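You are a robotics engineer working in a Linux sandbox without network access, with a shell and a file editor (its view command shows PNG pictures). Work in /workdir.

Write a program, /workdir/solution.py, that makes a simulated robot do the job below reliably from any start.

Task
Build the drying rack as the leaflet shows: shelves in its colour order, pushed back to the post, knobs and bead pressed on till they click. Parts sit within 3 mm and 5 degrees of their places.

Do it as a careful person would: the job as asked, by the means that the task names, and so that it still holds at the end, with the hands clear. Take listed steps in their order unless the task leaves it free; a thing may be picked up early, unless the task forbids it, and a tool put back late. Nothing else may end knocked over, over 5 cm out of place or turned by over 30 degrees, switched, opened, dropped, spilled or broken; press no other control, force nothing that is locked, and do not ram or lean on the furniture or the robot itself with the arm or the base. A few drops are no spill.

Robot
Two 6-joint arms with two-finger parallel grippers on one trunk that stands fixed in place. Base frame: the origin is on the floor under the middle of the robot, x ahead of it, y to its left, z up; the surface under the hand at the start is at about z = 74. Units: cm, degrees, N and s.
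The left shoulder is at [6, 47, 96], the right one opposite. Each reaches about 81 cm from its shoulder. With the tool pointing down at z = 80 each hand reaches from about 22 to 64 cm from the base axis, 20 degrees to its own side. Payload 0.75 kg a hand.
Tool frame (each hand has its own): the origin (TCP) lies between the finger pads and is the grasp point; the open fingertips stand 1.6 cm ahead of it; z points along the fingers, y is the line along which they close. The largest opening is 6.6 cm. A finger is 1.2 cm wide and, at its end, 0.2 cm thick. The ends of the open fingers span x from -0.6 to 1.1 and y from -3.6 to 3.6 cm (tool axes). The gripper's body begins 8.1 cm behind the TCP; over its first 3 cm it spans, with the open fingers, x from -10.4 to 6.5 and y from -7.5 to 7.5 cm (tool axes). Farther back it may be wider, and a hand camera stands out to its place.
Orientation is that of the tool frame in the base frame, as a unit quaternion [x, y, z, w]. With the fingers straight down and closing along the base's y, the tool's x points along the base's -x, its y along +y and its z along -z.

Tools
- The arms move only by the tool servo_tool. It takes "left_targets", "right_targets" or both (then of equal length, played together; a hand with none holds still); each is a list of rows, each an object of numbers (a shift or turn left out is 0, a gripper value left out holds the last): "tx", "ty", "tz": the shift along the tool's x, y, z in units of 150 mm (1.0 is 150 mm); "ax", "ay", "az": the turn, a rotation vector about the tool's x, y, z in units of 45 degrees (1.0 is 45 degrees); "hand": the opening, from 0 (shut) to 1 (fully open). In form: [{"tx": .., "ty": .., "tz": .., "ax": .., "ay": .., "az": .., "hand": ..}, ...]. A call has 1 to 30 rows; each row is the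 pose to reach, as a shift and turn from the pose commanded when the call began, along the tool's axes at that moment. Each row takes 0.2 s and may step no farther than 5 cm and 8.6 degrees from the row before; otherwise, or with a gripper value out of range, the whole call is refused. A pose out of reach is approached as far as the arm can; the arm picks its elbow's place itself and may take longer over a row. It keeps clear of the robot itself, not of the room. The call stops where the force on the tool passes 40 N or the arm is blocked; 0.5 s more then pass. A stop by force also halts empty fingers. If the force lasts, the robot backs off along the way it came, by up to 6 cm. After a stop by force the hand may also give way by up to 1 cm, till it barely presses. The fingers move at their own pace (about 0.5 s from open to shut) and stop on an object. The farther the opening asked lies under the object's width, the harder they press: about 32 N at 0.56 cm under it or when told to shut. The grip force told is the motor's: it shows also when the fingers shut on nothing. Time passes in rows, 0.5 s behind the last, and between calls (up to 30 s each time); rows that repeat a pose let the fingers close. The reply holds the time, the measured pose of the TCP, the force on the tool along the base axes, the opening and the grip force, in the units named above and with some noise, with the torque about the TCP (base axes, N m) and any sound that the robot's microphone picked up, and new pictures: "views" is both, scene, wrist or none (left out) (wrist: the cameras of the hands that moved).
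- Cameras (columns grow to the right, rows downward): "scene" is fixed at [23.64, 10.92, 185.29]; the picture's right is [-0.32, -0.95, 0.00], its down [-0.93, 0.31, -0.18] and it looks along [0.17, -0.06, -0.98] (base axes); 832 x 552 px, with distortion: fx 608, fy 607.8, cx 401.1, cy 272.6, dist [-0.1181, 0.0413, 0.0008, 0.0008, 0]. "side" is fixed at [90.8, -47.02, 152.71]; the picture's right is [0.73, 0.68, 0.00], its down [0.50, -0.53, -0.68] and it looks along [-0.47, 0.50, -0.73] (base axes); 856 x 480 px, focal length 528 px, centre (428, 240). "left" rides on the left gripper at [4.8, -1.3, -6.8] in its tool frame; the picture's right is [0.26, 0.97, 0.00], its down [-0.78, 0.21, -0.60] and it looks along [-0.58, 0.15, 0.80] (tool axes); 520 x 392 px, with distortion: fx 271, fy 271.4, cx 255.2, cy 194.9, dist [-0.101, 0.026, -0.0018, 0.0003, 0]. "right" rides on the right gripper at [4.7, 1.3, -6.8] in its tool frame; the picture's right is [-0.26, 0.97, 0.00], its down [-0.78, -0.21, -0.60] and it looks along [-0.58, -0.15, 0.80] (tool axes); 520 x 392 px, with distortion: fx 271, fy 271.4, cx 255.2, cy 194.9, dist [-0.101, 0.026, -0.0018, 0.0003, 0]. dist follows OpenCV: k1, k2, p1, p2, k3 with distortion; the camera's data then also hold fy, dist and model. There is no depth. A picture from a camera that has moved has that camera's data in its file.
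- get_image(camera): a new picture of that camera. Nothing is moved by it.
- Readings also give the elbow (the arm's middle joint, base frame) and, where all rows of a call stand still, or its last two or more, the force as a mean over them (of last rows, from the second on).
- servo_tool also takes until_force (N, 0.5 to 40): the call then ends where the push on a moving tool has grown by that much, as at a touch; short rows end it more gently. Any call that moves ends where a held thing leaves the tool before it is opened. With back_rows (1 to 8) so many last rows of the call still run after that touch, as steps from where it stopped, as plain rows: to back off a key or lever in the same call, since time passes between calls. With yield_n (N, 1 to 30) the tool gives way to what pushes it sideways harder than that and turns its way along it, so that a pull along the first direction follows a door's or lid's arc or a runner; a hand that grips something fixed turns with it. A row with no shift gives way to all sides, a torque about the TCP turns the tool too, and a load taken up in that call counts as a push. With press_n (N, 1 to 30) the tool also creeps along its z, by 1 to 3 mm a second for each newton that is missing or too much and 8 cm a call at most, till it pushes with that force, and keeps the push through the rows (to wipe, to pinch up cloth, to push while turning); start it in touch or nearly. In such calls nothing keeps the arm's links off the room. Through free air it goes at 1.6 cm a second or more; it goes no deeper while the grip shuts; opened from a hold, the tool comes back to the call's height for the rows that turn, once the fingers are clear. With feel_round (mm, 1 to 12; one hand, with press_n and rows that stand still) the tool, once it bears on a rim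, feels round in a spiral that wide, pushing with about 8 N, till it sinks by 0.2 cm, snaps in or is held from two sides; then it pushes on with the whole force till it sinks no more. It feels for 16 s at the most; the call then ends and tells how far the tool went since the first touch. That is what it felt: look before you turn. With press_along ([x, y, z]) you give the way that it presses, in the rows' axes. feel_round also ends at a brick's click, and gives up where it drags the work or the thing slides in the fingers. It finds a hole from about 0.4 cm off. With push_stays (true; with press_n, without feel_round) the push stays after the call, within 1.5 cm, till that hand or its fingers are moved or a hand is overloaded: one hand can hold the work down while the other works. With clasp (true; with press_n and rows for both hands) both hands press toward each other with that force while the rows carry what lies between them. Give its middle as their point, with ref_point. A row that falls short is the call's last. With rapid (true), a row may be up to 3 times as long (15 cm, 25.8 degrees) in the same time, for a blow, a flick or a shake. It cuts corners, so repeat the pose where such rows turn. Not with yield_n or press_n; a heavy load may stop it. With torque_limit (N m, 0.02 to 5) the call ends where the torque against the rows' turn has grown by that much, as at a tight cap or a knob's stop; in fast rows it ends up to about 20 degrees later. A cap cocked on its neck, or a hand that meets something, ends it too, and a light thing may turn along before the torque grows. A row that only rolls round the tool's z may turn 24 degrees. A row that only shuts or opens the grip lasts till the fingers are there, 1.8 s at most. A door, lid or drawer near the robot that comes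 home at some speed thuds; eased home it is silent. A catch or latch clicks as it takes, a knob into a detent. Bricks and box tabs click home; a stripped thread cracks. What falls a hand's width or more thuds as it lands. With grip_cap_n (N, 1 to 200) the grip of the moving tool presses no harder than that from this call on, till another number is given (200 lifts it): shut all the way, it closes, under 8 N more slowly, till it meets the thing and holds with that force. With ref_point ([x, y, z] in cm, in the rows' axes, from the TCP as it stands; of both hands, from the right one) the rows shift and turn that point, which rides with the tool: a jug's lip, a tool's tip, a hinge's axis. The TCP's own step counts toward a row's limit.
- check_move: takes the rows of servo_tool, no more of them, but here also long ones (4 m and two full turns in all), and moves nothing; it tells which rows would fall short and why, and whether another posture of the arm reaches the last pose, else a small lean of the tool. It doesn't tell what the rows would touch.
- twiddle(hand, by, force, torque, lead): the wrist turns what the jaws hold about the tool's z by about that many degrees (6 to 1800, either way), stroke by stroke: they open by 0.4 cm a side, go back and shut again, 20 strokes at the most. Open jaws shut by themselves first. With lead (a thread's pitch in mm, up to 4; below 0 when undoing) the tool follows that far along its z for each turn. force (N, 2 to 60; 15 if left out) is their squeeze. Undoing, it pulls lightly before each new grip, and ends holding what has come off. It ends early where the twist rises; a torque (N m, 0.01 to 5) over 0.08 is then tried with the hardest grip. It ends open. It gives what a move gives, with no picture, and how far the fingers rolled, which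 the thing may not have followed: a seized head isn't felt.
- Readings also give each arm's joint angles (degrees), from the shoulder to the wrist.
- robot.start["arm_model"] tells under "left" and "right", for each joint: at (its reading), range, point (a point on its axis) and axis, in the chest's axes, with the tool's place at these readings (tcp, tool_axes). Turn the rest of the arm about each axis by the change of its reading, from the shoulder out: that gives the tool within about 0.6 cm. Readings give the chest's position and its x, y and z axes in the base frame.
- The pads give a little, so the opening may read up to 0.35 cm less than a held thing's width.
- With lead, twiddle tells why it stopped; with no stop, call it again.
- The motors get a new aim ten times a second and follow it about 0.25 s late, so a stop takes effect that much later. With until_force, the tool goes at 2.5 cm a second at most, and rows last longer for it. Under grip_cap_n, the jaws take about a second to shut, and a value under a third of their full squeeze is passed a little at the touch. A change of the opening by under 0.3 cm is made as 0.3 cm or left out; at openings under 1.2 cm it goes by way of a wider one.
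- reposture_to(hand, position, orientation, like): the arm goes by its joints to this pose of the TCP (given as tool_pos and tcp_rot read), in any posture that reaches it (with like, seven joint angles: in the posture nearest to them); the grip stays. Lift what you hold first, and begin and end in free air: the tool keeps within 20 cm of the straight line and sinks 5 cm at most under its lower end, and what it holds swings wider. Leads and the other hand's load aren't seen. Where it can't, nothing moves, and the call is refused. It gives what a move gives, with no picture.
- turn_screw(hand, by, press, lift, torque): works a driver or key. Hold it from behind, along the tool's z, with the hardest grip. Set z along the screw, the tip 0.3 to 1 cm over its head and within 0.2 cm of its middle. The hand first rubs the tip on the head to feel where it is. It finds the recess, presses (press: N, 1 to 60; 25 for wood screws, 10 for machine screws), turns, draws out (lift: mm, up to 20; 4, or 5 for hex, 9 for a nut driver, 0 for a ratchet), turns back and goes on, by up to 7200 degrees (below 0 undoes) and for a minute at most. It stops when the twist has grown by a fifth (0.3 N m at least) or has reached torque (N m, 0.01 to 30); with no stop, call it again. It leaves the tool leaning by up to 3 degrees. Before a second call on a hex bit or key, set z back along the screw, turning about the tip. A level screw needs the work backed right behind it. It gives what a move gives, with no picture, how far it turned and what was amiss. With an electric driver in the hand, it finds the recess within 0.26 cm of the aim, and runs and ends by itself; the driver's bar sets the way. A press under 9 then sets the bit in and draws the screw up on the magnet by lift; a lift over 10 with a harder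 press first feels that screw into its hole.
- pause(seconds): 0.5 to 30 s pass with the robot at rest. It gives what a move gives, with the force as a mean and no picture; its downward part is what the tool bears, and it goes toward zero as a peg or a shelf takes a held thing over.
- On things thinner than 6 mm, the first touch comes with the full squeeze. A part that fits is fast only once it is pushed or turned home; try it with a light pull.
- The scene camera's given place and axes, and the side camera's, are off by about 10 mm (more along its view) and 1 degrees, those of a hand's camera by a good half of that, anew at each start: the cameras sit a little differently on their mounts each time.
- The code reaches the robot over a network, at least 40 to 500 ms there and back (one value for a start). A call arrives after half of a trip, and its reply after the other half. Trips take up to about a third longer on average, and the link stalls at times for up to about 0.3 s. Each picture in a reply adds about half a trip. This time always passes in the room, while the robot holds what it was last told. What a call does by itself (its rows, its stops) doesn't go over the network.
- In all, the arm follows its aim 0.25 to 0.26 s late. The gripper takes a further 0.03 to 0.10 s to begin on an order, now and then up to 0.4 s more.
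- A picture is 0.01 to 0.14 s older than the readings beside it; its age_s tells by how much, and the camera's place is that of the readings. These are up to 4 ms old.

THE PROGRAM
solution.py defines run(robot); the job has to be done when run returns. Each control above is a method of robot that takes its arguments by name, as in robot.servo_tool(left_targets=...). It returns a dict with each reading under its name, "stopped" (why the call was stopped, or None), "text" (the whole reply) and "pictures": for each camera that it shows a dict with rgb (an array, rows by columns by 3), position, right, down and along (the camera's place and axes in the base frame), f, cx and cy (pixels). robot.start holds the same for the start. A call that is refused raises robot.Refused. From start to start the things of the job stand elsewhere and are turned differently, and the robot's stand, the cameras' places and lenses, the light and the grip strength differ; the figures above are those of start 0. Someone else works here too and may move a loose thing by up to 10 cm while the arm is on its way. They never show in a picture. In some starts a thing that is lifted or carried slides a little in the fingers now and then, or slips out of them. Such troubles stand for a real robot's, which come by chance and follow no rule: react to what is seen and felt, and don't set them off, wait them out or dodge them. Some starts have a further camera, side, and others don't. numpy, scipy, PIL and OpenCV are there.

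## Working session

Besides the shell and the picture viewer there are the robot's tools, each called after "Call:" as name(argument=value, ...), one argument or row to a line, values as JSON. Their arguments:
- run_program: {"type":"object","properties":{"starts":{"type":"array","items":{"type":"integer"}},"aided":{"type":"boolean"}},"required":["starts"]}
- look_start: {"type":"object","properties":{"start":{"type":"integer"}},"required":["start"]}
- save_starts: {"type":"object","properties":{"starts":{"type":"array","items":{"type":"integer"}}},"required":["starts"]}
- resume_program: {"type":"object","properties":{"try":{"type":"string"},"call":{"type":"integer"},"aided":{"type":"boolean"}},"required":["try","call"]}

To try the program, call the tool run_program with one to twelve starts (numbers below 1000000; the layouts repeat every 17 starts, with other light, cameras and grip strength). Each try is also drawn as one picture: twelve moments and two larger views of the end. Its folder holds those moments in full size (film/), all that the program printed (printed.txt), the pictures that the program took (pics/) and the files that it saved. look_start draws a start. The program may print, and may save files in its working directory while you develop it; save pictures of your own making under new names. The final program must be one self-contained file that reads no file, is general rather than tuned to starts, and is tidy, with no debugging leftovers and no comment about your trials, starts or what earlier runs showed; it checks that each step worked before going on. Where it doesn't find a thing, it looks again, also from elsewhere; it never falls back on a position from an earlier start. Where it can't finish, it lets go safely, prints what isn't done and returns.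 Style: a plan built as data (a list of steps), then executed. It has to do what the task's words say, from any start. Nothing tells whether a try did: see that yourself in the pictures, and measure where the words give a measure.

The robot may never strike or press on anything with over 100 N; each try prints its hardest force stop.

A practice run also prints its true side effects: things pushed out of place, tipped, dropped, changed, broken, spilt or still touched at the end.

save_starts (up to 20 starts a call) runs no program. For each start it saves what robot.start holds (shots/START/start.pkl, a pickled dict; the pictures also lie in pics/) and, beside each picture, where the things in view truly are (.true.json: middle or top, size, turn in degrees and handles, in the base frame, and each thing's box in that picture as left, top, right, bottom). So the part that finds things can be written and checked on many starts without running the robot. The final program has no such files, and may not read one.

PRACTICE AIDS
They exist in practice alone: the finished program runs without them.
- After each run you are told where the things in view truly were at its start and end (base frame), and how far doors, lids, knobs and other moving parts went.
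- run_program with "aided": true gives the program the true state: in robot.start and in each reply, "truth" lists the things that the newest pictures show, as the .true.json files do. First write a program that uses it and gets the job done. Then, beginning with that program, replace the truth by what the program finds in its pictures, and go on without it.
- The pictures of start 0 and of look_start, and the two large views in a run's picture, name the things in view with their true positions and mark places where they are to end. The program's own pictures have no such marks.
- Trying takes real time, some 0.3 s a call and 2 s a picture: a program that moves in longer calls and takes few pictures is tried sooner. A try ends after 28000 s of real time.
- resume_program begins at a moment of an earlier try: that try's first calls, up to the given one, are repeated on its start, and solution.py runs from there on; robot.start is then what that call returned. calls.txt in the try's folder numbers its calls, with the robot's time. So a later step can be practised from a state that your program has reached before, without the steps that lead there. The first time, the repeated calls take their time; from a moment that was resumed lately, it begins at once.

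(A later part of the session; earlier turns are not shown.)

```bash
cd /workdir; cat src/k_hands.py
```

```text
# ------------------------------------------------------- taking and carrying

REST = np.array([30, -18, 112, 0, 80, 0]) * DEG
ASIDE = np.array([88, -16, 112, 0, 80, 0]) * DEG
HOVER = 5.5
SPARE = 1.3
LIFT = 3.0
AWKWARD = 5.0
UNSEEN = Boxes.of((26, 60, -80, 80, TABLE, 96), (60, 100, -45, 45, TABLE, 101))
FLAT = spread((50, 50, 0.03), (0.1, 0.1, 500))


@dataclass
class Hold:
    """How a thing is taken: by which hand and grip, turned how where it lies and where it goes."""
    name: str
    hand: str
    grip: Grip
    take: np.ndarray
    put: np.ndarray
    origin: np.ndarray = None


def backed(T, cm):
    return T @ shift(z=-cm)


def lifted(T):
    return [T, moved(T, EZ * LIFT)]


def pecks(radius):
    """Where to try an opening: at its middle, then round about."""
    return np.array([(0, 0)] * 2 + [radius * heading(k * 0.8 * np.pi + 9 * radius)[:2] for k in range(5)])


def pokes(way, lean):
    """Poses in which shut fingers, pointing at least so much along a way, push at the origin; and their foremost points."""
    tools = np.array([frame((0, 0, 0), math.sin(tilt) * heading(swing) - math.cos(tilt) * EZ, flip * heading(swing + np.pi / 2))
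                      for tilt in np.r_[0, 5, 10:61:10] * DEG for swing in np.arange(24) * 15 * DEG for flip in (1, -1)])
    tools = tools[(tools[:, :3, 2] @ way > lean) & (np.abs(tools[:, :3, 1] @ way) < 0.4)]
    tips = FINGERTIP + np.outer(np.clip(1.5 * tools[:, :3, 0] @ way, -0.49, 0.49), EX)
    tools[:, :3, 3] = -np.einsum("nij,nj->ni", tools[:, :3, :3], tips)
    return tools, tips


class Hands:
    """Moves that any step needs: getting about, looking, taking and letting go."""

    def __init__(self, robot):
        self.belief = Belief()
        self.arms = Arms(robot, self.belief)
        self.eyes = Eyes(robot, self.belief, self.arms)
        self.fixed, self.clutter, self.reserved = [FURNITURE, UNSEEN], Boxes.of(), Boxes.of()
        self.holds, self.latest, self.failed = {}, None, []

    def things(self):
        return [name for name in KINDS if name in self.belief.local]

    def boxes(self, name, origin=None):
        return KINDS[name].boxes.at(self.belief.pose(name, origin))

    def held(self, hand):
        return [name for name in self.things() if self.belief.holder(name) == hand]

    def arm(self, hand):
        return Boxes.join([arm_boxes(hand, self.arms.posture(hand), self.arms.opening[hand])]
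                          + [self.boxes(name) for name in self.held(hand)])

    def space(self, hand, opening, touch=(), without=(), more=(), alone=False):
        """What the arm has to keep clear of; alone leaves out the other arm and what either holds."""
        lying = [n for n in self.things() if not self.belief.holder(n) and n not in (*touch, *without)]
        obstacles = self.fixed + [self.clutter] + [self.boxes(n) for n in lying] + list(more) + ([] if alone else [self.arm(OTHER[hand])])
        load = [] if alone else [self.boxes(n, hand) for n in self.held(hand)]
        return Space(hand, opening, obstacles, [self.boxes(n) for n in touch], Boxes.join(load) if load else None)

    def go(self, hand, q, opening=None):
        """Take the arm to a posture along a clear route."""
        if q is None:
            raise Trouble("out of the %s arm's reach" % hand)
        start = self.arms.posture(hand)
        if joint_way(start, q) < 0.5 and opening is None:
            return
        width = max(self.arms.opening[hand], opening or 0)

        def plan():
            apart = arm_boxes(hand, q, width).room(self.arm(OTHER[hand])).min() > 0.8
            return self.space(hand, width).route(start, q) if apart else None

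        route = plan()
        if route is None and not self.held(OTHER[hand]) and not self.resting(OTHER[hand]):
            self.rest(OTHER[hand])
            route = plan()
        if route is None:
            raise NoWay("no clear way for the %s arm" % hand)
        self.arms.follow(hand, route, opening, 0.8 if self.held(hand) else 1.2)

    def travel(self, hand, goal, opening=None):
        self.go(hand, posture(hand, goal), opening)

    def rest(self, hand, where=REST):
        self.go(hand, where * [-SIDE[hand], 1, 1, 1, 1, 1])

    def resting(self, hand):
        return any(joint_way(self.arms.posture(hand), q * [-SIDE[hand], 1, 1, 1, 1, 1]) < 4 for q in (REST, ASIDE))

    def sweep(self, hand, poses, opening):
        """The room that an arm takes up at some tool poses."""
        postures = [posture(hand, T) for T in poses]
        return Boxes.join([arm_boxes(hand, q, opening) for q in postures if q is not None])

    def make_way(self, hand, poses):
        """Put the other arm to rest if it stands where this one is to work."""
        if not self.held(OTHER[hand]) and self.arm(OTHER[hand]).room(self.sweep(hand, poses, OPEN)).min() < 2.5:
            self.rest(OTHER[hand])

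    def viewpoints(self, hand, points, far, way=None, avoid=(), screens=(), shun=()):
        """Postures from which the hand's camera sees the points, the best first.

        The first points count most; way is the wanted line of sight, and the longer, the more it is wanted.
        The camera is rather not near the places in shun.
        """
        points = np.reshape(points, (-1, 3))
        middle, mount = points.mean(0), self.belief.local[hand + " camera"]
        outward = math.atan2(*(middle - shoulder(hand))[1::-1])
        sight = mount[:3, :3] @ unit([0, -0.3, 1])
        leans = [(0, 0), (20, 180)] + [(tilt, swing) for tilt in (20, 40, 60) for swing in (-50, -25, 0, 25, 50)]
        tilt, swing, roll, cm = np.array([(*lean, roll, cm) for lean in leans for roll in range(0, 360, 20)
                                          for cm in (far, far * 1.25, far * 1.55)]).T
        R = about(2, outward + swing * DEG) @ about(1, np.pi - tilt * DEG) @ about(2, roll * DEG)
        found, good = postures_for(hand, pose(middle - R @ mount[:3, 3] - R @ sight * cm[:, None], R))
        costs = 0.5 * strain(found) + joint_way(self.arms.posture(hand), found) / 60 + (cm / far - 1) * 1.5
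        costs += 0 if way is None else 6 * (norm(way) - R @ sight @ way)
        costs += sum(3 * np.exp(-np.sum((R @ sight - unit(middle - place)) ** 2, 1) / 0.2) for place in shun)
        found, costs = found[good], costs[good]
        if not len(found):
            return []
        room = self.space(hand, OPEN, more=avoid).room(found)
        blocks = Boxes.join([self.boxes(n) for n in self.things() if n not in BOARDS
                             and self.belief.holder(n) is None] + list(screens))
        good = []
        for cost, q, left in zip(costs, found, room):
            if left >= SAFE_GAP:
                T = forward(hand, q)
                eye = apply(T, mount[:3, 3])
                near = points + unit(eye - points) * 0.6
                hidden = Boxes.join([blocks, finger_boxes(OPEN - 1).at(T), finger_boxes(OPEN).at(T)]).hides(eye, near, -0.05)
                seen = apply(inv(T @ mount), points)
                hidden |= (np.abs(seen[:, :2]) > seen[:, 2:] * [0.85, 0.66]).any(1)
                lost = np.average(hidden, weights=1 / (1.0 + np.arange(len(points))))
                if lost < 0.6:
                    good.append((cost + 8 * lost, q))
        return [q for _, q in sorted(good, key=lambda item: item[0])]

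    def watch(self, hand, *wishes):
        """Take an empty hand's camera to one of its viewpoints; False if there is no such place."""
        for q in [] if self.held(hand) else self.viewpoints(hand, *wishes)[:2]:
            try:
                self.go(hand, q, OPEN)
                return True
            except NoWay:
                continue
        return False

    @staticmethod
    def rate(space, tools):
        """How much each line of tool poses is disliked, without bound if it cannot be had; it is entered at its first."""
        _, across, down = np.moveaxis(tools[..., 0, 2, :3], -1, 0)
        postures, good = line_postures(space.hand, np.concatenate([backed(tools[..., :1, :, :], HOVER * 0.8), tools], -3))
        strains = strain(postures)
        costs = strains[..., 1] + 0.4 * strains.max(-1) + 6 * np.abs(across)
        good = good[..., -1] & (np.abs(across) < 0.5) & (down < -0.4)
        if good.any():
            rooms = space.rooms(postures[good].reshape(-1, 6)).reshape(3, good.sum(), -1).min(2)
            fingers, body = rooms[0], rooms[1:].min(0)
            costs[good] += 2 * np.maximum(0.1 - fingers, 0) + 12 * np.maximum(-fingers, 0) + 1.2 * np.maximum(1.6 - body, 0) ** 2
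            good[good] = (fingers > -0.35) & (body > 0)
        return np.where(good, costs, np.inf)

    def options(self, name, path, hands=tuple(SIDE), more=(), without=()):
        """The ways to hold a thing at path[0] and along the other poses: cost and turn by hand and grip."""
        kind, found = KINDS[name], {}
        opening = min(OPEN, max(grip.width for grip in kind.grips) + SPARE)
        tools = np.array(path) @ (np.array(kind.turns) @ np.array([[grip.tool] for grip in kind.grips]))[:, :, None]
        for hand in hands:
            space = self.space(hand, opening, without=[name, *without], more=more, alone=True)
            space.all = Boxes.join([space.all, kind.boxes.at(path[0])])
            for number, costs in enumerate(self.rate(space, tools)):
                if np.isfinite(costs.min()):
                    grip = kind.grips[number]
                    shun = sum(1.0 + 1.5 * (hold.grip is grip) for hold in self.failed if (hold.name, hold.hand) == (name, hand))
                    found[hand, number] = costs.min() + grip.cost / 2 + shun / 2, kind.turns[costs.argmin()]
        return found

    def ground(self, points):
        """The height of the table or board under each point."""
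        on = [(np.abs(apply(inv(self.belief.pose(n)), points)[..., :2]) < BOARD_HALF).all(-1)
              for n in BOARDS if n in self.belief.local]
        return TABLE + BOARD * np.any(on, axis=0)

    def spots(self, name):
        """Poses in which the thing can be set down, clear of all else and near to either hand."""
        kind, found = KINDS[name], []
        others = Boxes.join([self.boxes(n)[int(n in BOARDS):].columns(1.2 * self.belief.rides(n, "base"))
                             for n in self.things() if not self.belief.rides(n, name)] + [self.clutter, self.reserved])
        grid = np.array([(x, y, 0) for x in np.arange(30, 58, 2.0) for y in np.arange(-50, 51, 2.0)])
        outline = kind.shape.corners - kind.shape.centre
        for rest in kind.rests:
            spins = len(kind.turns) > 4 and abs(rest[2, 2]) > 0.9
            for R in [turn(EZ, a * DEG) @ rest for a in range(0, 1 if spins else 360, 45)]:
                under = self.ground(grid[:, None] + (outline + unit(outline) * 0.8) @ R[:3, :3].T)
                middle = apply(R, kind.shape.centre) * [1, 1, 0]
                poses = np.array([moved(R, p - middle + EZ * z) for p, z in zip(grid, under[:, 0])])
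                room = kind.boxes.at(poses).room(others).reshape(len(poses), -1).min(1)
                costs = np.linalg.norm(grid - [[(40, 16, 0)], [(40, -16, 0)], [(34, 0, 0)]], axis=2) - 6 * room
                costs[:, (room < 0.8) | (np.ptp(under, axis=1) > 0)] = np.inf
                found += [poses[index] for index in set(costs.argmin(1)) if np.isfinite(costs.min())]
        return found

    def choose(self, name, path, hands=tuple(SIDE), more=()):
        """How to take a thing toward path[0], and where to set it down on the way if one hold will not do."""
        corners = apply(self.belief.pose(name), KINDS[name].shape.corners)
        places = [moved(self.belief.pose(name), EZ * np.clip(np.max(self.ground(corners) - corners[:, 2]), 0, BOARD)), None]
        options = [self.options(name, lifted(places[0])), self.options(name, path, hands, more)]

        def best(i, j):
            return min([(options[i][key][0] + options[j][key][0], key) for key in options[i] if key in options[j]],
                       default=(np.inf, None))

        if best(0, 1)[0] > AWKWARD and options[0] and options[1]:
            places += self.spots(name)
            options += [self.options(name, lifted(T)) for T in places[2:]]
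        stops = shortest_path([[best(i, j)[0] + AWKWARD * 0.7 for j in range(len(places))] for i in range(len(places))])
        if stops is None:
            raise Missing(name, "cannot be taken to its place as it lies")
        hand, number = key = best(0, stops[1])[1]
        take, put = options[0][key][1], options[stops[1]][key][1]
        trace("note", "choice %s %s cost %.1f grip %d stops %d" % (name, hand, best(0, stops[1])[0], number, len(stops)))
        return Hold(name, hand, KINDS[name].grips[number], take, put @ inv(take)), places[stops[1]]

    def pinch(self, hold):
        """Bring the fingers to a thing, by sight, and shut them on it."""
        name, hand, arms, width = hold.name, hold.hand, self.arms, hold.grip.width

        def goal():
            return self.belief.pose(name) @ hold.take @ hold.grip.tool

        self.make_way(hand, [goal(), backed(goal(), HOVER)])
        for _ in range(3):
            before = goal()
            self.travel(hand, backed(before, HOVER * 0.8), OPEN)
            if not self.eyes.look(hand, name):
                raise Missing(name)
            if gap(before, goal())[0] < 1.2 and gap(before, goal())[1] < 10 * DEG:
                break
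        arms.line(hand, backed(goal(), 3.0), 0.9, min(OPEN, width + self.spare(name)))
        arms.line(hand, backed(goal(), 1.7), 0.7, point=FINGERTIP)
        arms.settle(hand, backed(goal(), 1.6), FINGERTIP, goal()[:3, 2], 0.1)
        arms.line(hand, goal(), 0.6, free=False, point=FINGERTIP)
        trace("miss", "take", arms.miss(hand, goal(), FINGERTIP))
        if 0.35 < norm(arms.miss(hand, goal(), FINGERTIP)) < 0.8:
            arms.line(hand, goal(), 0.3, free=False, point=FINGERTIP)
        if norm(arms.miss(hand, goal(), FINGERTIP)) > 0.45:
            arms.line(hand, backed(goal(), HOVER * 0.8), free=False)
            self.belief.loosen(name, SHIFTED / 4)
            raise Trouble("the fingers did not get down to the " + name)
        arms.settle(hand, goal(), FINGERTIP, goal()[:3, 2], 0.12, 1)
        found = arms.grip(hand, 0)
        trace("note", "grip %s %.2f for %.2f, force %s" % (name, found, width, arms.reply[hand + "_gripper_force"]))
        if not width - 0.6 < found < width + 0.3:
            arms.grip(hand, width + self.spare(name))
            arms.line(hand, backed(arms.tool(hand), HOVER * 0.8))
            self.belief.loosen(name, SHIFTED)
            raise Trouble("the fingers did not shut on the %s as they should" % name)

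    def take(self, hold):
        """Pinch a thing; from now on it rides with the hand."""
        name, self.latest = hold.name, hold
        self.pinch(hold)
        self.holds[name] = hold
        hold.origin = None if self.belief.parent[name] else self.belief.pose(name)
        self.belief.attach(name, hold.hand)
        self.belief.loosen(name, self.eyes.in_fingers(name, spread((0.03, 0.1, 0.03), (1.0, 0.7, 1.0))))
        self.centre_in_fingers(name, inv(hold.take @ hold.grip.tool))

    @staticmethod
    def spare(name):
        return 0.55 if name == "base" else SPARE

    def centre_in_fingers(self, name, planned):
        """Shut fingers have the thing midway between them, with its faces along theirs."""
        belief = self.belief
        now = belief.local[name]
        rows = lever(FINGERTIP - now[:3, 3])
        d = rows @ offset(now, planned)
        information = np.diag([0, 1 / 0.03 ** 2, 0, 1 / (0.8 * DEG) ** 2, 0, 1 / (0.8 * DEG) ** 2])
        belief.learn(belief.parent[name], name, rows.T @ information @ rows, rows.T @ information @ d)

    def lift(self, hold):
        """Raise a thing clear of where it lay, and see how it sits in the fingers."""
        height = self.belief.pose(hold.name)[2, 3] + LIFT
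        for _ in range(3):
            rise = height - self.belief.pose(hold.name)[2, 3]
            if rise < 0.6:
                break
            self.arms.line(hold.hand, moved(self.arms.tool(hold.hand), EZ * rise), 0.8, free=False)
            self.eyes.look(hold.hand, hold.name)

    def set_down(self, hold, place):
        """Put a held thing down on the table or a board, or into its socket."""
        hand = hold.hand

        def goal(high):
            return moved(place @ hold.put @ inv(self.belief.local[hold.name]), EZ * high)

        self.make_way(hand, [goal(0), goal(LIFT)])
        self.travel(hand, goal(LIFT))
        socket = SOCKETS.get(hold.name, 0.0) * (place[2, 2] > 0.9)
        for aside in np.r_[pecks(0.15), pecks(0.3)]:
            self.eyes.look(hand, hold.name)
            self.arms.line(hand, moved(goal(socket + 0.8), [*aside, 0]), 0.8)
            self.arms.line(hand, moved(goal(max(socket - 0.6, -0.15)), [*aside, 0]), 0.3, free=False)
            if not socket or self.arms.tool(hand)[2, 3] < goal(socket - 0.3)[2, 3]:
                break
            self.arms.line(hand, goal(LIFT), 0.8, free=False)
        if socket:
            self.arms.line(hand, moved(self.arms.tool(hand), EZ * (goal(0) - self.arms.tool(hand))[2, 3]), 0.3, free=False)
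        self.let_go(hold)
        self.belief.loosen(hold.name, spread(0.3, 5))
        self.belief.assume(None, hold.name, place @ hold.put, FLAT)
        self.arms.grip(hand, OPEN)
        if not self.eyes.look(hand, hold.name):
            raise Missing(hold.name)

    def move_away(self, name):
        """Lay a thing on a free spot near by."""
        T = self.belief.pose(name)
        taking = self.options(name, lifted(T))
        ways = [(taking[key][0] + cost + gap(T, spot)[0] / 10, key, put, spot) for spot in self.spots(name)
                for key, (cost, put) in self.options(name, lifted(spot)).items() if key in taking]
        if not ways:
            raise Missing(name, "cannot be moved out of the way")
        _, (hand, number), put, spot = min(ways, key=lambda way: way[0])
        take = taking[hand, number][1]
        hold = Hold(name, hand, KINDS[name].grips[number], take, put @ inv(take))
        self.take(hold)
        self.lift(hold)
        self.set_down(hold, spot)

    def suit(self, hold, path, more=()):
        """Turn a held thing, as it truly sits in the fingers, the best way for a path; False if no way will do."""
        turns = np.array(KINDS[hold.name].turns)
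        space = self.space(hold.hand, hold.grip.width + SPARE, more=more, alone=True)
        costs = self.rate(space, np.array(path) @ (turns @ inv(self.belief.local[hold.name]))[:, None])
        hold.put = turns[costs.argmin()]
        return np.isfinite(costs.min())

    def put_aside(self, hold):
        """Put a held thing back where it was or into its holder, or else where there is room for it."""
        name = hold.name
        home = self.belief.pose(HOLDERS[name][0]) @ HOLDERS[name][1] if name in HOLDERS else None
        for place in (hold.origin, home, *self.spots(name)):
            if place is not None and self.suit(hold, lifted(place)):
                return self.set_down(hold, place)
        self.rest(hold.hand)
        poses = moved(self.arms.tool(hold.hand), -np.outer(np.arange(0, 30, 0.3), EZ))
        postures, good = line_postures(hold.hand, poses)
        clear = np.logical_and.accumulate(good & (self.space(hold.hand, hold.grip.width).room(postures) > 0))
        self.arms.line(hold.hand, poses[max(clear.sum() - 1, 0)], 0.8, free=False)
        self.let_go(hold)
        raise Missing(name, "was put down as it hung")

    def touch(self, name, point, way, hands=tuple(SIDE), more=(), depth=0.0, lean=0.4):
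        """Bring shut fingers along a way to a point of a thing, and so far on; tell the hand and its foremost point."""
        tools, tips = pokes(way, lean)

        def lines(shorts):
            return np.stack([moved(tools, apply(self.belief.pose(name), point) - way * d) for d in shorts], 1)

        riders = [other for other in self.things() if self.belief.rides(other, name)]
        costs = {hand: self.rate(self.space(hand, 0, riders, more=more, alone=True), lines([1.5, 0]))
                 + 0.05 * joint_way(self.arms.posture(hand), postures_for(hand, lines([0])[:, 0])[0])
                 + 2 * (1 - tools[:, :3, 2] @ way) for hand in hands if not self.held(hand)}
        hand = min(costs, key=lambda key: costs[key].min(), default=None)
        if not hand or not np.isfinite(costs[hand].min()):
            raise Trouble("no hand can push the " + name)
        best = costs[hand].argmin()
        start = lines([2.5])[best, 0]
        if len(hands) > 1:
            self.make_way(hand, [start, backed(start, HOVER)])
        self.travel(hand, backed(start, 1.5), OPEN)
        if not self.eyes.look(hand, name):
            raise Missing(name)
        self.arms.grip(hand, 0)
        start, near, end = lines([2.0, 0.7, -depth])[best]
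        self.arms.line(hand, start, 0.8)
        self.arms.line(hand, near, 0.6, point=tips[best])
        self.arms.settle(hand, near, tips[best], way, 0.15, 1)
        self.arms.line(hand, end, 0.25, free=False, point=tips[best])
        trace("miss", "poke", self.arms.miss(hand, end, tips[best]))
        return hand, tips[best]

    def draw_back(self, hand, way):
        """Take shut fingers away from what they have pushed along a way, and open them."""
        self.arms.line(hand, backed(moved(self.arms.tool(hand), -way * 2.2), 2.0), 0.8, free=False)
        self.arms.grip(hand, OPEN)

    def let_go(self, hold, parent=None):
        """Leave a held thing where it is."""
        del self.holds[hold.name]
        self.belief.attach(hold.name, parent)
        self.belief.loosen(hold.name, spread(0.08, 1.0))
        self.withdraw(hold)

    def withdraw(self, hold):
        """Open the fingers and draw them back."""
        hand = hold.hand
        self.arms.grip(hand, min(OPEN, hold.grip.width + self.spare(hold.name)))
        self.arms.line(hand, backed(self.arms.tool(hand), HOVER * 0.75), 1.0, free=False)


class NoWay(Trouble):
    """An arm cannot get to where it is wanted."""


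class Missing(Trouble):
    """A thing is not where it was thought to be."""

    def __init__(self, name, how="is not where it was"):
        super().__init__("the %s %s" % (name, how))
        self.name = name
```

```bash
cd /workdir; cat src/l_seek.py; cat dev/fake.py dev/t13.py dev/devrun.py
```

```text
# ------------------------------------------------------- looking for things

LOOKOUTS = [(x, y * side, TABLE) for y in (14, 44) for x in (40, 60) for side in SIDE.values()]
GUESSED = spread((0.4, 0.4, 0.6), (3, 3, 2.5))
LIES = [np.eye(3)] + [about(2, yaw * DEG) @ about(0, tilt * DEG) for tilt, step in ((22, 60), (90, 15))
                      for yaw in range(0, 360 if tilt < 90 else 180, step)]


class Seeker(Hands):
    """Finds things: at the start, and when they have been moved or have fallen."""

    def __init__(self, robot):
        super().__init__(robot)
        self.overhead = [camera for camera in ("scene", "side") if camera in robot.start["pictures"]]
        self.decoys, self.lost, self.unexamined = [], set(), set()

    def free_hands(self, point):
        """The hands that hold nothing, the nearest to a point first."""
        return sorted((hand for hand in SIDE if not self.held(hand)), key=lambda hand: norm(point - shoulder(hand)))

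    def stand_aside(self):
        for hand in self.free_hands(np.zeros(3)):
            self.rest(hand, ASIDE)

    def approach(self, points, far, way=None):
        """Bring some hand's camera to where it sees the points, and tell which."""
        for hand in self.free_hands(np.reshape(points, (-1, 3)).mean(0)):
            self.make_way(hand, [pose(np.reshape(points, (-1, 3)).mean(0) + EZ * far / 2, UPSIDE_DOWN[:3, :3])])
            if self.watch(hand, points, far, way):
                return hand
        return None

    def pictures(self, *places):
        """Pictures to search: from above with the arms aside, then from the hands, over some places and all about."""
        for camera in self.overhead * 2:
            self.stand_aside()
            yield camera, self.eyes.picture(camera)
        for place in (*places, *LOOKOUTS):
            hand = self.approach(np.array(place), 28, -EZ)
            if hand:
                yield hand, self.eyes.picture(hand)

    def guesses(self, camera, view, name):
        """Where a picture may show a thing that lies about: how likely each pose is, and the pose."""
        eye, kind = self.belief.pose(camera + " camera"), KINDS[name]
        if name == "leaflet":
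            return [(1.0, sweep_leaflet(view, eye))]
        if name in BOARDS:
            found = sweep_outline(view, eye, name, np.eye(4), (FACING - 0.5, FACING + 0.5), 6)
            return [(score, moved(T, EZ * TABLE)) for score, T in found if T[1, 3] * SIDE[name.split()[0]] > 0]
        if is_small(name):
            found = sweep_colour(view, eye, name, 8)
        else:
            flip = shift(*kind.shape.centre) @ turn(EX if name == "rod" else EZ, np.pi) @ shift(*-kind.shape.centre)
            found = [(score, T @ other) for rest in kind.rests for score, T in sweep_outline(view, eye, name, rest, (0, 2 * np.pi), 4)
                     for other in ([np.eye(4), flip] if name in ("base", "rod") else [np.eye(4)])]
            if name in HOLDERS:
                found.append((0.4, moved(self.belief.pose(HOLDERS[name][0]) @ HOLDERS[name][1], -EZ * (TABLE + BOARD))))
        others = Boxes.join(self.boxes(n) for n in self.things() if n not in BOARDS and not self.belief.rides(n, name)
                            and (not is_small(name) or n == "leaflet" or n.split()[0] == name.split()[0]))
        kept = []
        for score, T in found:
            place = apply(T, kind.shape.centre) * [1, 1, 0]
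            place[2] = self.ground(place)
            if not others.hides(eye[:3, 3], place[None], 0.3 * is_small(name))[0]:
                score -= 0.5 * sum(norm((place - decoy)[:2]) < 2.0 for other, decoy in self.decoys if other == name)
                kept.append((score - 0.5 * self.clutter.hides(eye[:3, 3], place[None], 2.0)[0], moved(T, EZ * place[2])))
        return kept

    def spot(self, camera, view, name, least=0.15):
        """Search a picture for a thing, and take it into the belief if it is there."""
        belief, eye = self.belief, camera + " camera"
        found, back, known = self.guesses(camera, view, name), inv(belief.pose(eye)), name in belief.local
        if not is_small(name):
            axes, (shape, screens) = twice(back[:3, :3]), self.eyes.model(camera, name)
            cov = axes @ GUESSED @ axes.T * (6 if name == "leaflet" else 1)
            found += [(0.4, belief.pose(name))] if known else []
            fits = [(score, fit_shape(view, shape, back @ T, cov, screens)) for score, T in found]
            found = [(score * 0.5 + match.support - 0.65, belief.pose(eye) @ match.pose) for score, match in fits
                     if match is not None and match.support > SURE and len(match.points) > 30 and score > 0.15]
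        score, T = max(found, key=lambda item: item[0], default=(-np.inf, None))
        trace("spot", camera, name, sorted([round(float(s), 2) for s, _ in found])[::-1][:3], T)
        if score < least * is_small(name):
            return False
        belief.put(name, back @ T, spread(0.5, 1) if is_small(name) else spread(1.0, 2), eye)
        belief.attach(name, None)
        if name in ("base", "leaflet", *BOARDS):
            level = flat(*T[:2, 3], TABLE + KINDS[name].rests[0][2, 3], yaw_of(T))
            belief.assume(None, name, level, FLAT * (25 if name == "leaflet" else 1))
        elif "shelf" in name and T[2, 3] < TABLE + 2:
            under = self.ground(apply(T, KINDS[name].shape.corners))
            level = flat(*T[:2, 3], under.max(), yaw_of(T))
            belief.assume(None, name, level, spread((50, 50, 0.08), (1, 1, 500)) * (36 if known else 9 if np.ptp(under) else 1))
        if is_small(name):
            self.unexamined.add(name)
        else:
            self.eyes.see(camera, view, name)
        return True

    def find(self, name):
        """Look for a thing until it is found, first where it last was."""
        last = [apply(self.belief.pose(name), KINDS[name].shape.centre)[:2].tolist() + [TABLE]] if name in self.belief.local else []
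        for camera, view in self.pictures(*last):
            if self.spot(camera, view, name) and (self.examine(name) if is_small(name) else not last or self.confirm(name)):
                return
        raise Trouble("the %s cannot be found" % name)

    def locate(self, name):
        """Make sure of how a thing lies, if it has not been seen yet or only from afar."""
        if name not in self.belief.local or (name in self.unexamined and not self.examine(name)):
            self.find(name)

    def confirm(self, name):
        """Look at a thing from near by; False if it is not there."""
        T, shape = self.belief.pose(name), KINDS[name].shape
        hand = name not in ("leaflet", *BOARDS) and self.approach(apply(T, shape.corners[::len(shape.corners) // 6]), 24)
        if hand and self.eyes.verdicts(hand, name)[name] is False:
            self.decoys.append((name, apply(T, shape.centre)))
            return False
        return True

    def survey(self):
        """See where everything is. Knobs that are hidden now are looked for when their turn comes."""
        belief = self.belief
        self.stand_aside()
        view = self.eyes.picture("scene")
        hidden = [name for name in (*BOARDS, "leaflet", "base", *[colour + " shelf" for colour in COLOURS])
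                  if not self.spot("scene", view, name)]
        for name in hidden:
            self.find(name)
        for name, (board, T) in HOLDERS.items():
            belief.put(name, T, spread((0.15, 0.15, 0.05), (0.5, 0.5, 1.5)), board)
            belief.attach(name, None)
        for name in HOLDERS:
            if not is_small(name) and self.eyes.see("scene", view, name) is False:
                belief.loosen(name, SHIFTED)
        self.note_clutter(view)
        for colour in COLOURS:
            self.spot("scene", view, colour + " knob", 0.55)
        self.fixed = [FURNITURE]
        for hand in SIDE:
            if self.watch(hand, apply(belief.pose("base"), KINDS["base"].shape.corners[::3]), 26):
                self.eyes.look(hand, "base", hand + " board")
            self.rest(hand)

    def review(self):
        """The loose things that a picture from above shows to be gone from their places."""
        self.stand_aside()
        view = self.eyes.picture("scene")
        return [name for name in self.things() if self.belief.parent[name] is None and name != "leaflet"
                and not is_small(name) and "panel" not in name and self.eyes.see("scene", view, name) is False]

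    def note_clutter(self, view):
        """Mind what else lies on the table, beyond the boards."""
        eye = self.belief.pose("scene camera")
        places = clutter_in(view, eye)
        left, right = [self.belief.pose(board)[1, 3] for board in BOARDS]
        known = Boxes.join([self.boxes(name) for name in self.things()] + [self.arm(hand) for hand in SIDE])
        places = places[~known.hides(eye[:3, 3], places, 2.0) & (np.abs(places[:, 0] - 55) < 26)
                        & ((places[:, 1] > left + BOARD_HALF[0] + 2) | (places[:, 1] < right - BOARD_HALF[0] - 2))]
        self.clutter = Boxes.of(*[(x - 2, x + 2, y - 2, y + 2, TABLE, TABLE + 9) for x, y, _ in places])

    def read_leaflet(self):
        """The colours of the shelves from the lowest up."""
        for camera in (*self.overhead, *SIDE):
            if camera in SIDE:
                T = self.belief.pose("leaflet") @ LEANING
                self.rest(OTHER[camera])
                self.watch(camera, apply(T, ICONS), 32, -T[:3, 2])
            view = self.eyes.picture(camera)
            if self.eyes.see(camera, view, "leaflet"):
                order = colour_order(view, self.belief.pose("leaflet", camera + " camera"))
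                if order:
                    return order
        raise Trouble("the leaflet cannot be read")

    def close_up(self, name, way):
        """Look at a small round part from near by: for each way that it may lie, how well that fits, and the fit."""
        belief, middle = self.belief, self.belief.pose(name)[:3, 3]
        hand = self.approach(middle + np.array([(0, 0, 0.9), (1, 0, 0), (-1, 0, 0), (0, 1, 0), (0, -1, 0)]), 16, way)
        if not hand:
            return None
        view, eye = self.eyes.picture(hand), hand + " camera"
        self.eyes.see(hand, view, min(BOARDS, key=lambda board: norm(belief.pose(board)[:3, 3] - middle)))
        spots = [T[:3, 3] + EZ * TABLE for score, T in sweep_colour(view, belief.pose(eye), name, 4) if score > 0.2]
        middle = min(spots, key=lambda spot: norm(spot - middle), default=None)
        if middle is None or norm(middle - belief.pose(name)[:3, 3]) > 5:
            return None
        back, screens = inv(belief.pose(eye)), self.eyes.screens(hand, [name])
        sight = middle + EZ * 0.4 - belief.pose(eye)[:3, 3]
        middle = middle + EZ * 0.4 + sight / sight[2] * (self.ground(middle) - TABLE - 0.3)
        fits = [fit_shape(view, KINDS[name].shape, back @ pose(middle, R), spread(0.3, 5), screens, 2) for R in LIES]
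        scores = np.array([(m.support - 0.004 * m.cost + overlap(view, name, m.pose)) / 2 if m else 0 for m in fits])
        trace("note", "fits %s" % scores)
        return (hand, view, scores, fits) if scores.max() > 0.62 else None

    def examine(self, name):
        """See how a small round part lies and at which end its hole is; False if it is not there."""
        belief, looks, way = self.belief, [], -EZ
        axes = np.array(LIES)[:, :, 2]
        for attempt in range(4):
            look = self.close_up(name, way)
            if not look and not looks:
                self.decoys.append((name, belief.pose(name)[:3, 3]))
                return False
            looks += [look] if look else []
            scores = np.sum([scores for _, _, scores, _ in looks], axis=0) + 0.04 * (axes[:, 2] > 0.99)
            best = scores.argmax()
            slants = [unit(inv(fits[best].pose)[:3, 3])[2] if fits[best] else 0 for *_, fits in looks]
            clearest = np.abs(slants).argmax()
            _, view, _, fits = looks[clearest]
            flip = UPSIDE_DOWN if hole_shows(view, name, fits[best].pose) == (slants[clearest] > 0) else np.eye(4)
            if look and look[3][best]:
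                hand, view, _, fits = look
                belief.put(name, fits[best].pose @ flip, spread(0.4, 5), hand + " camera")
                belief.attach(name, None)
                self.settle(name)
                self.eyes.see(hand, view, name)
            lead = scores[best] - scores[np.abs(axes @ axes[best]) < 0.75].max()
            trace("note", "lie %d lead %.2f slant %.2f" % (best, lead, slants[clearest]))
            if abs(slants[clearest]) > 0.55 and lead > 0.05:
                break
            outward = unit((belief.pose(name)[:3, 3] - shoulder(looks[0][0])) * [1, 1, 0])
            level = axes[best] * np.sign(axes[best] @ outward) if axes[best][2] < 0.5 else outward
            way = 3 * unit(level * (-1) ** attempt - 0.8 * EZ)
        self.unexamined.discard(name)
        self.clutter = self.clutter[np.linalg.norm(self.clutter.centres[:, :2] - belief.pose(name)[:2, 3], axis=1) > 4.5]
        return True

    def settle(self, name):
        """Take it that a small round part lies on the table or a board, unless it is seen well above them."""
        T = self.belief.pose(name)
        upright = abs(T[2, 2]) > 0.7
        rest = self.ground(T[:3, 3]) + KINDS[name].shape.corners[:, 2 if upright else 0].max()
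        if T[2, 3] < rest + 1.3:
            level = frame(np.r_[T[:2, 3], rest], EZ * np.sign(T[2, 2]) if upright else T[:3, 2] * [1, 1, 0], T[:3, 1] + 1e-6)
            tilted = gap(T, level)[1] > 12 * DEG
            self.belief.assume(None, name, level, spread((50, 50, 0.3), (8, 8, 500)) if tilted else spread((50, 50, 0.15), (2, 2, 500)))
"""A kinematic stand-in for the robot, to try the planning."""
import devrun
from devrun import *
class Fake:
    class Refused(Exception): pass
    def __init__(s,layout):
        s.start=pickle.load(open(f'/workdir/shots/{layout}/start.pkl','rb')); s.t=0; s.b=None
        s.q={h:inverse(h,tool_of(s.start,h),joints_of(s.start,h)) for h in SIDE}; s.cmd={h:forward(h,s.q[h]) for h in SIDE}; s.w={h:6.6 for h in SIDE}; s.width=None
    def reply(s):
        r={'time':s.t,'stopped':None,'pictures':{}}
        for h in SIDE:
            T=forward(h,s.q[h]); a=s.q[h]/DEG; g=-SIDE[h]
            r.update({h+'_tool_pos':T[:3,3],h+'_tcp_rot':Rotation.from_matrix(T[:3,:3]).as_quat(),h+'_joint angles':[g*a[0],a[1],0,a[2],g*a[3],a[4],g*a[5]],h+'_grip_width':s.w[h],h+'_gripper_force':0,h+'_contact_force':[0,0,0]})
        return r
    def servo_tool(s,rapid=False,**kw):
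        for h in SIDE:
            rows=kw.get(h+'_targets')
            if not rows: continue
            assert len(rows)<=30; C=s.cmd[h]; last=C
            for r in rows:
                T=C@pose(np.array([r.get(k,0) for k in('tx','ty','tz')])*15,rot(np.array([r.get(k,0) for k in('ax','ay','az')])*45*DEG))
                cm,an=gap(last,T); assert cm<(15 if rapid else 5) and an<(25.8 if rapid else 8.6)*DEG,(cm,an/DEG); last=T
                qc=inverse(h,T,s.q[h])
                if qc is None: log('FAKE out of reach',h); continue
                s.q[h]=np.clip(s.q[h],qc-PLAY,qc+PLAY)
                if 'hand' in r: s.w[h]=r['hand']*6.6 if r['hand']>0 else s.width
            s.cmd[h]=last; n=len(rows)
        s.t+=0.2*n+0.75; return s.reply()
    def get_image(s,camera): s.t+=0.4; return s.reply()
def make(layout):
    F=Fake(layout); R=begin(F); lib.find_mount=lambda h,s:(CAMERA_MOUNT[h],1)
    b=Worker(R); init_from_truth(b,layout); b.fixed=[FURNITURE]; b.examine=lambda n:None; b.read_leaflet=lambda:COLOURS; b.take_order()
    def look(cam,*names): R.get_image(camera=cam); return set(names)
    b.eyes.look=look; b.eyes.verdicts=lambda cam,*names:{n:True for n in look(cam,*names)}; take=b.pinch
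    def t(hold): F.width=hold.grip.width; return take(hold)
    b.pinch=t; devrun.save=lambda *a:None
    return b
from fake import *
import re
os.makedirs('/tmp/fk',exist_ok=True); os.chdir('/tmp/fk')
for layout in map(int,sys.argv[1:]):
    t0=time.time(); b=make(layout)
    if 'red knob' not in b.belief.local: b.belief.put('red knob',flat(30,-55,74.9,0),spread(.1,1))
    for i,c in enumerate(COLOURS): b.seats[c+' shelf']=shelf_seat(i); b.seats[c+' knob']=knob_seat(c)
    def press(name,points,most,course=None):
        if name in b.holds: b.along(b.holds[name],[0.2,0])
        if most==30 or name not in ('bead','red knob','blue knob'): b.arms.clicks+=1
    b.press=press
    steps(b,PLAN[2:]); L=open('log.txt').read().split('\n')
    N=[l[l.index('note')+5:] for l in L if 'note' in l]
    B=b.belief.pose('base')
    print(layout,'%.0fs'%(time.time()-t0),'site %.0f %.0f %.0f'%(*B[:2,3],yaw_of(B)/DEG+90),[n[5:] for n in N if n.startswith('site cost')],[re.sub(r' grip \d+| stops 2|choice |cost ','',n) for n in N if n.startswith('choice') and (float(n.split('cost ')[1].split()[0])>2 or 'stops 2' not in n)],[l[12:] for l in L if 'TROUBLE' in l or 'Error' in l][:2],[l for l in L if 'FAKE' in l][:1],flush=True)
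"""Development harness: tracing, truth start, checkpoints."""
import lib
from lib import *
import traceback
class Counted:
    def __init__(s,robot,n=0): s.robot=robot; s.n=n; s.start=robot.start; s.Refused=robot.Refused; s.last=robot.start; s.truth={}
    def __getattr__(s,k):
        f=getattr(s.robot,k)
        def g(**kw):
            r=f(**kw); s.n+=1
            if 'time' in r: s.last=r
            extra={a:b for a,b in r.items() if not a.startswith(('left_','right_','chest','time','text','pictures','truth','stopped','taken','stops so','left joints','right joints'))}
            if extra or r['stopped']: log('   !',k,r['stopped'],extra)
            CALLS.append((s.n,k,kw,{a:b for a,b in r.items() if a not in('pictures','text')}))
            return r
        return g
CALLS=[]; G={}
def log(*a):
    R=G.get('robot'); line=('%4d %6.1f '%(R.n,R.last['time']) if R else '')+' '.join(str(x) for x in a).replace('array','')
    G['file'].write(line+'\n'); G['file'].flush()
U=np.array([1,1,1,57.3,57.3,57.3])
def trace(kind,*a):
    if kind=='see':
        cam,name,view,m,prior,sur=a
        log('  see',cam,name,'sup %.2f n %d far %.0f sur %.0f'%(m.support,len(m.points),norm(m.points.mean(0)),sur),offset(prior,m.pose)*U)
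        if G.get('view') is not view: G['view']=view; G['im']=cv2.resize(view.rgb[...,::-1],None,fx=2,fy=2,interpolation=cv2.INTER_CUBIC)
        for u,v in (view.project(m.points)+0.5)*2-0.5: cv2.circle(G['im'],(int(round(u)),int(round(v))),1,(0,255,0) if m.support>=lib.SURE else (255,0,255),-1)
        os.makedirs('ov',exist_ok=True); cv2.imwrite('ov/%03d_%s.jpg'%(G['robot'].n,cam),G['im'])
    elif kind=='nose':
        b,h=a; seat=b.seats[h.name]; P=b.belief.pose('nose','mouth')@inv(h.put); sh=b.short(h); S=seat.before(sh)
        log('  nose %5.2f'%sh,apply(P,seat.nose)-apply(S,seat.nose),offset(S,P)[3:]/DEG,b.arms.reply[h.hand+'_contact_force'],'lean %.2f'%(b.way(h.name)@(b.belief.pose(seat.parent)-b.belief.pose('base')@b.in_rack(seat.parent))[:3,3]),'sd',np.sqrt(np.diag((lambda L:L@b.belief.doubt('nose','mouth')@L.T)(lever(apply(P,seat.nose)-(P@h.put)[:3,3])))[:3]))
    elif kind=='press':
        b,sunk,N,goals=a
        log('  press',N,'sunk %.2f'%sunk,*[(hand,offset(goals[hand],b.arms.tool(hand))*U,b.arms.reply[hand+'_contact_force']) for hand in goals])
    elif kind=='spot':
        cam,name,sc,T=a; t=G.get('truth',{}).get(name)
        log('  spot',cam,name,sc,'' if T is None else T[:3,3],'' if t is None or T is None else 'err %s %.0f'%(T[:3,3]-t[:3,3],gap(T,t)[1]/DEG))
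    elif kind=='hole':
        view,name,T,ratio=a; u,v=view.project(T[:3,3]).astype(int); im=np.pad(view.rgb,((40,40),(40,40),(0,0)))[v:v+80,u:u+80,::-1]
        log('  hole',name,'%.2f slant %.2f'%(ratio,unit(inv(T)[:3,3])[2])); os.makedirs('ov',exist_ok=True); cv2.imwrite('ov/hole_%03d_%03d.png'%(G['robot'].n,ratio*100),im)
    elif kind=='trouble': log('TROUBLE',a[0])
    elif kind=='seat': log('  seat',a[0],a[1]*U)
    else: log(' ',kind,*a)
lib.trace=trace
def start_truth(layout):
    th={}
    for f in glob.glob(f'/workdir/shots/{layout}/pics/*.true.json'):
        for t in json.load(open(f))['things']: th[t['name'],tuple(t['centre'])]=t
    return list(th.values())
def which_layout(start):
    b=[t for t in start['truth'] if t['name']=='rack base'][0]['centre']
    return min(range(17),key=lambda s:norm(np.array([t for t in start_truth(s) if t['name']=='rack base'][0]['centre'])-b))
def colour_of(layout,t):
    st=pickle.load(open(f'/workdir/shots/{layout}/start.pkl','rb')); best=None
    for cam in('scene','side'):
        p=st['pictures'][cam]; v=View(p)
        for tt in json.load(open(f'/workdir/shots/{layout}/pics/000_{cam}.true.json'))['things']:
            if tt['name']==t['name'] and tt['centre']==t['centre'] and 'box' in tt:
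                x0,y0,x1,y1=tt['box']; px=v.rgb[max(y0,0):y1,max(x0,0):x1].reshape(-1,3).astype(float); r,g,b=px.T; s=px.sum(1)+30
                sc={'blue':((b-r)/s>0.2)&(b>g*1.2)&(g>r),'green':((g-r)/s>0.15)&(g>b*1.2),'yellow':((g-b)/s>0.24)&(r>g),'red':((r-g)/s>0.3)}
                for c,m in sc.items():
                    if (c in('blue','yellow'))==(t['centre'][1]>np.mean([u['centre'][1] for u in start_truth(layout) if u['name']=='side panel'])) and len(m) and (best is None or m.mean()>best[0]): best=(m.mean(),c)
    return best[1] if best else '?'
def true_poses(layout):
    out={}; T=start_truth(layout); pans=sorted([t for t in T if t['name']=='side panel'],key=lambda t:-t['centre'][1])
    for t,nm,sg in zip(pans,('left','right'),(1,-1)):
        yaw=(t['yaw']-(0 if sg>0 else 180))*DEG; P=flat(*t['centre'][:2],74.6+TENON,yaw)@shift(-0.4*sg,0,0); out[nm+' panel']=P
        out[nm+' board']=moved(P@shift(12.5*sg,-10,0),EZ*(74-P[2,3]))
    for t in T:
        n=t['name']; c=np.array(t['centre']); yaw=t.get('yaw',0)*DEG
        if n=='rack base': out['base']=flat(c[0],c[1],76,yaw)
        if n=='stop post': out['post']=flat(c[0],c[1],74.6,0)
        if n=='yoke': out['yoke']=flat(c[0],c[1],76.03,yaw)
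        if n=='handle rod': out['rod']=frame(c,out['left board'][:3,0],EZ)@shift(z=-6.42)
        if n=='end bead': out['bead']=frame(c,out['right board'][:3,0],EZ)
        if n=='slatted shelf': out[colour_of(layout,t)+' shelf']=flat(c[0],c[1],c[2]-0.89,yaw)@shift(0,2.28,0)
        if n=='shelf knob': out[colour_of(layout,t)+' knob']=flat(*c,0)@turn(EX,(t['tilt'] if t['tilt']>60 else 0)*DEG)
    for kind in(' shelf',' knob'):
        if '?'+kind in out: out[[c+kind for c in COLOURS if c+kind not in out][0]]=out.pop('?'+kind)
    return out
def init_from_truth(b,layout):
    for n,T in true_poses(layout).items():
        b.belief.put(n,T,spread((0.15,0.15,0.05),(0.3,0.3,1.0)) if 'shelf' not in n and 'knob' not in n else spread(0.2,(3,3,1)))
def save(b,step):
    R=G['robot']; b.arms.robot=b.eyes.robot=None; rep=b.arms.reply; b.arms.reply=None
    pickle.dump(b,open('ck_%03d_%s.pkl'%(R.n,step.replace(' ','_')),'wb')); b.arms.robot=b.eyes.robot=R; b.arms.reply=rep
def begin(robot,n=0):
    G['file']=open('log.txt','w'); G['robot']=Counted(robot,n); return G['robot']
def load(robot,path):
    n=int(os.path.basename(path)[3:6]); R=begin(robot,n); b=pickle.load(open(path,'rb')); b.arms.robot=b.eyes.robot=R; b.belief.__dict__.setdefault("seen_from",{}); b.eyes.__dict__.setdefault("details",{}); b.eyes.__dict__.setdefault("slack",{}); b.__dict__.setdefault('clicked',set()); b.arms.__dict__.setdefault('clicks',0); b.fixed=[FURNITURE]; b.__dict__.setdefault('clutter',Boxes.of()); b.__dict__.setdefault('decoys',[]); b.__dict__.setdefault('overhead',['scene']); b.arms.read(R.start); return b
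def finish():
    pickle.dump(CALLS,open('calls.pkl','wb'))
SHORT={'look over the table':'survey','read the leaflet':'leaflet','set the base straight':'base','press the bead on':'bead','make room for the shelves':'push','check the rack':'check','take the hands away':'end'}
for i,c in enumerate(COLOURS): SHORT['slide shelf %d in'%(i+1)]=c+' shelf'; SHORT['press knob %d on'%(i+1)]=c+' knob'
def short(step): return SHORT.get(step.text,step.text.replace('fit the ',''))
def steps(b,plan):
    try:
        for step in plan:
            save(b,short(step)); log('STEP',short(step))
            if b.perform(step): log('GIVE UP'); b.give_up(); print('failed',step.text); break
    except Exception as e:
        log(traceback.format_exc()); print('crashed',step.text,repr(e))
    finish()
def find_ck(start):
    """The newest checkpoint that was saved at the moment this resumed try begins."""
    best=None
    for f in sorted(glob.glob('/workdir/runs/*/ck_*.pkl')):
        d=os.path.dirname(f); n=int(os.path.basename(f)[3:6])
        if not os.path.exists(d+'/log.txt'): continue
        if d not in G: G[d]={int(l[:4]):float(l[5:12]) for l in open(d+'/log.txt') if l[:4].strip().isdigit() and ' STEP ' in l}
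        if abs(G[d].get(n,-9)-start['time'])<3.0:
            b=pickle.load(open(f,'rb'))
            e=sum(norm(b.belief.joints[h]-joints_of(start,h)) for h in SIDE)+abs(G[d][n]-start['time'])*0.001
            if best is None or e<=best[0]+1e-9: best=e,f
    return best[1]
def resume(robot):
    f=find_ck(robot.start); b=load(robot,f); log('from',f); b.__class__=Worker
    for k,v in dict(site=None,unexamined=set(),lost=set(),failed=[],engaged=None,latest=None).items(): b.__dict__.setdefault(k,v)
    b.seats=dict(SEATS); b.__dict__.setdefault('misses',{n:[] for n in KINDS}); b.eyes.slack['base']=spread((0.7, 0.7, 0.01), (0.05, 0.05, 7))
    for i,c in enumerate(COLOURS): b.seats[c+' shelf']=shelf_seat(i); b.seats[c+' knob']=knob_seat(c)
    for c in COLOURS:
        n=c+' shelf'
        if b.belief.parent.get(n,1) is None: T=b.belief.pose(n); b.belief.loosen(n,spread((0,0,0.5),0)); b.belief.assume(None,n,flat(*T[:2,3],b.ground(T[:3,3]),yaw_of(T)),spread((50,50,0.08),(1,1,500)))
    for n in b.seats:
        if b.placed(n) and n.split()[-1] in LOOSE: b.eyes.slack[n]=LOOSE[n.split()[-1]]
    return b,os.path.basename(f)[7:-4].replace('_',' ')
def guess_layout(start):
    p=np.array(start['pictures']['scene']['position'])
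    for f in glob.glob('/workdir/shots/*/start.pkl'):
        if norm(np.array(pickle.load(open(f,'rb'))['pictures']['scene']['position'])-p)<0.05: return int(f.split('/')[-2])%17
_resume=resume
def resume(robot):
    b,s=_resume(robot)
    for n in BOARDS:
        if n not in b.eyes.slack:
            b.eyes.slack[n]=spread((0.5, 0.5, 0.03), (0.1, 0.1, 2)); T=b.belief.pose(n); b.belief.assume(None,n,flat(*T[:2,3],TABLE,yaw_of(T)),FLAT)
    return b,s
```

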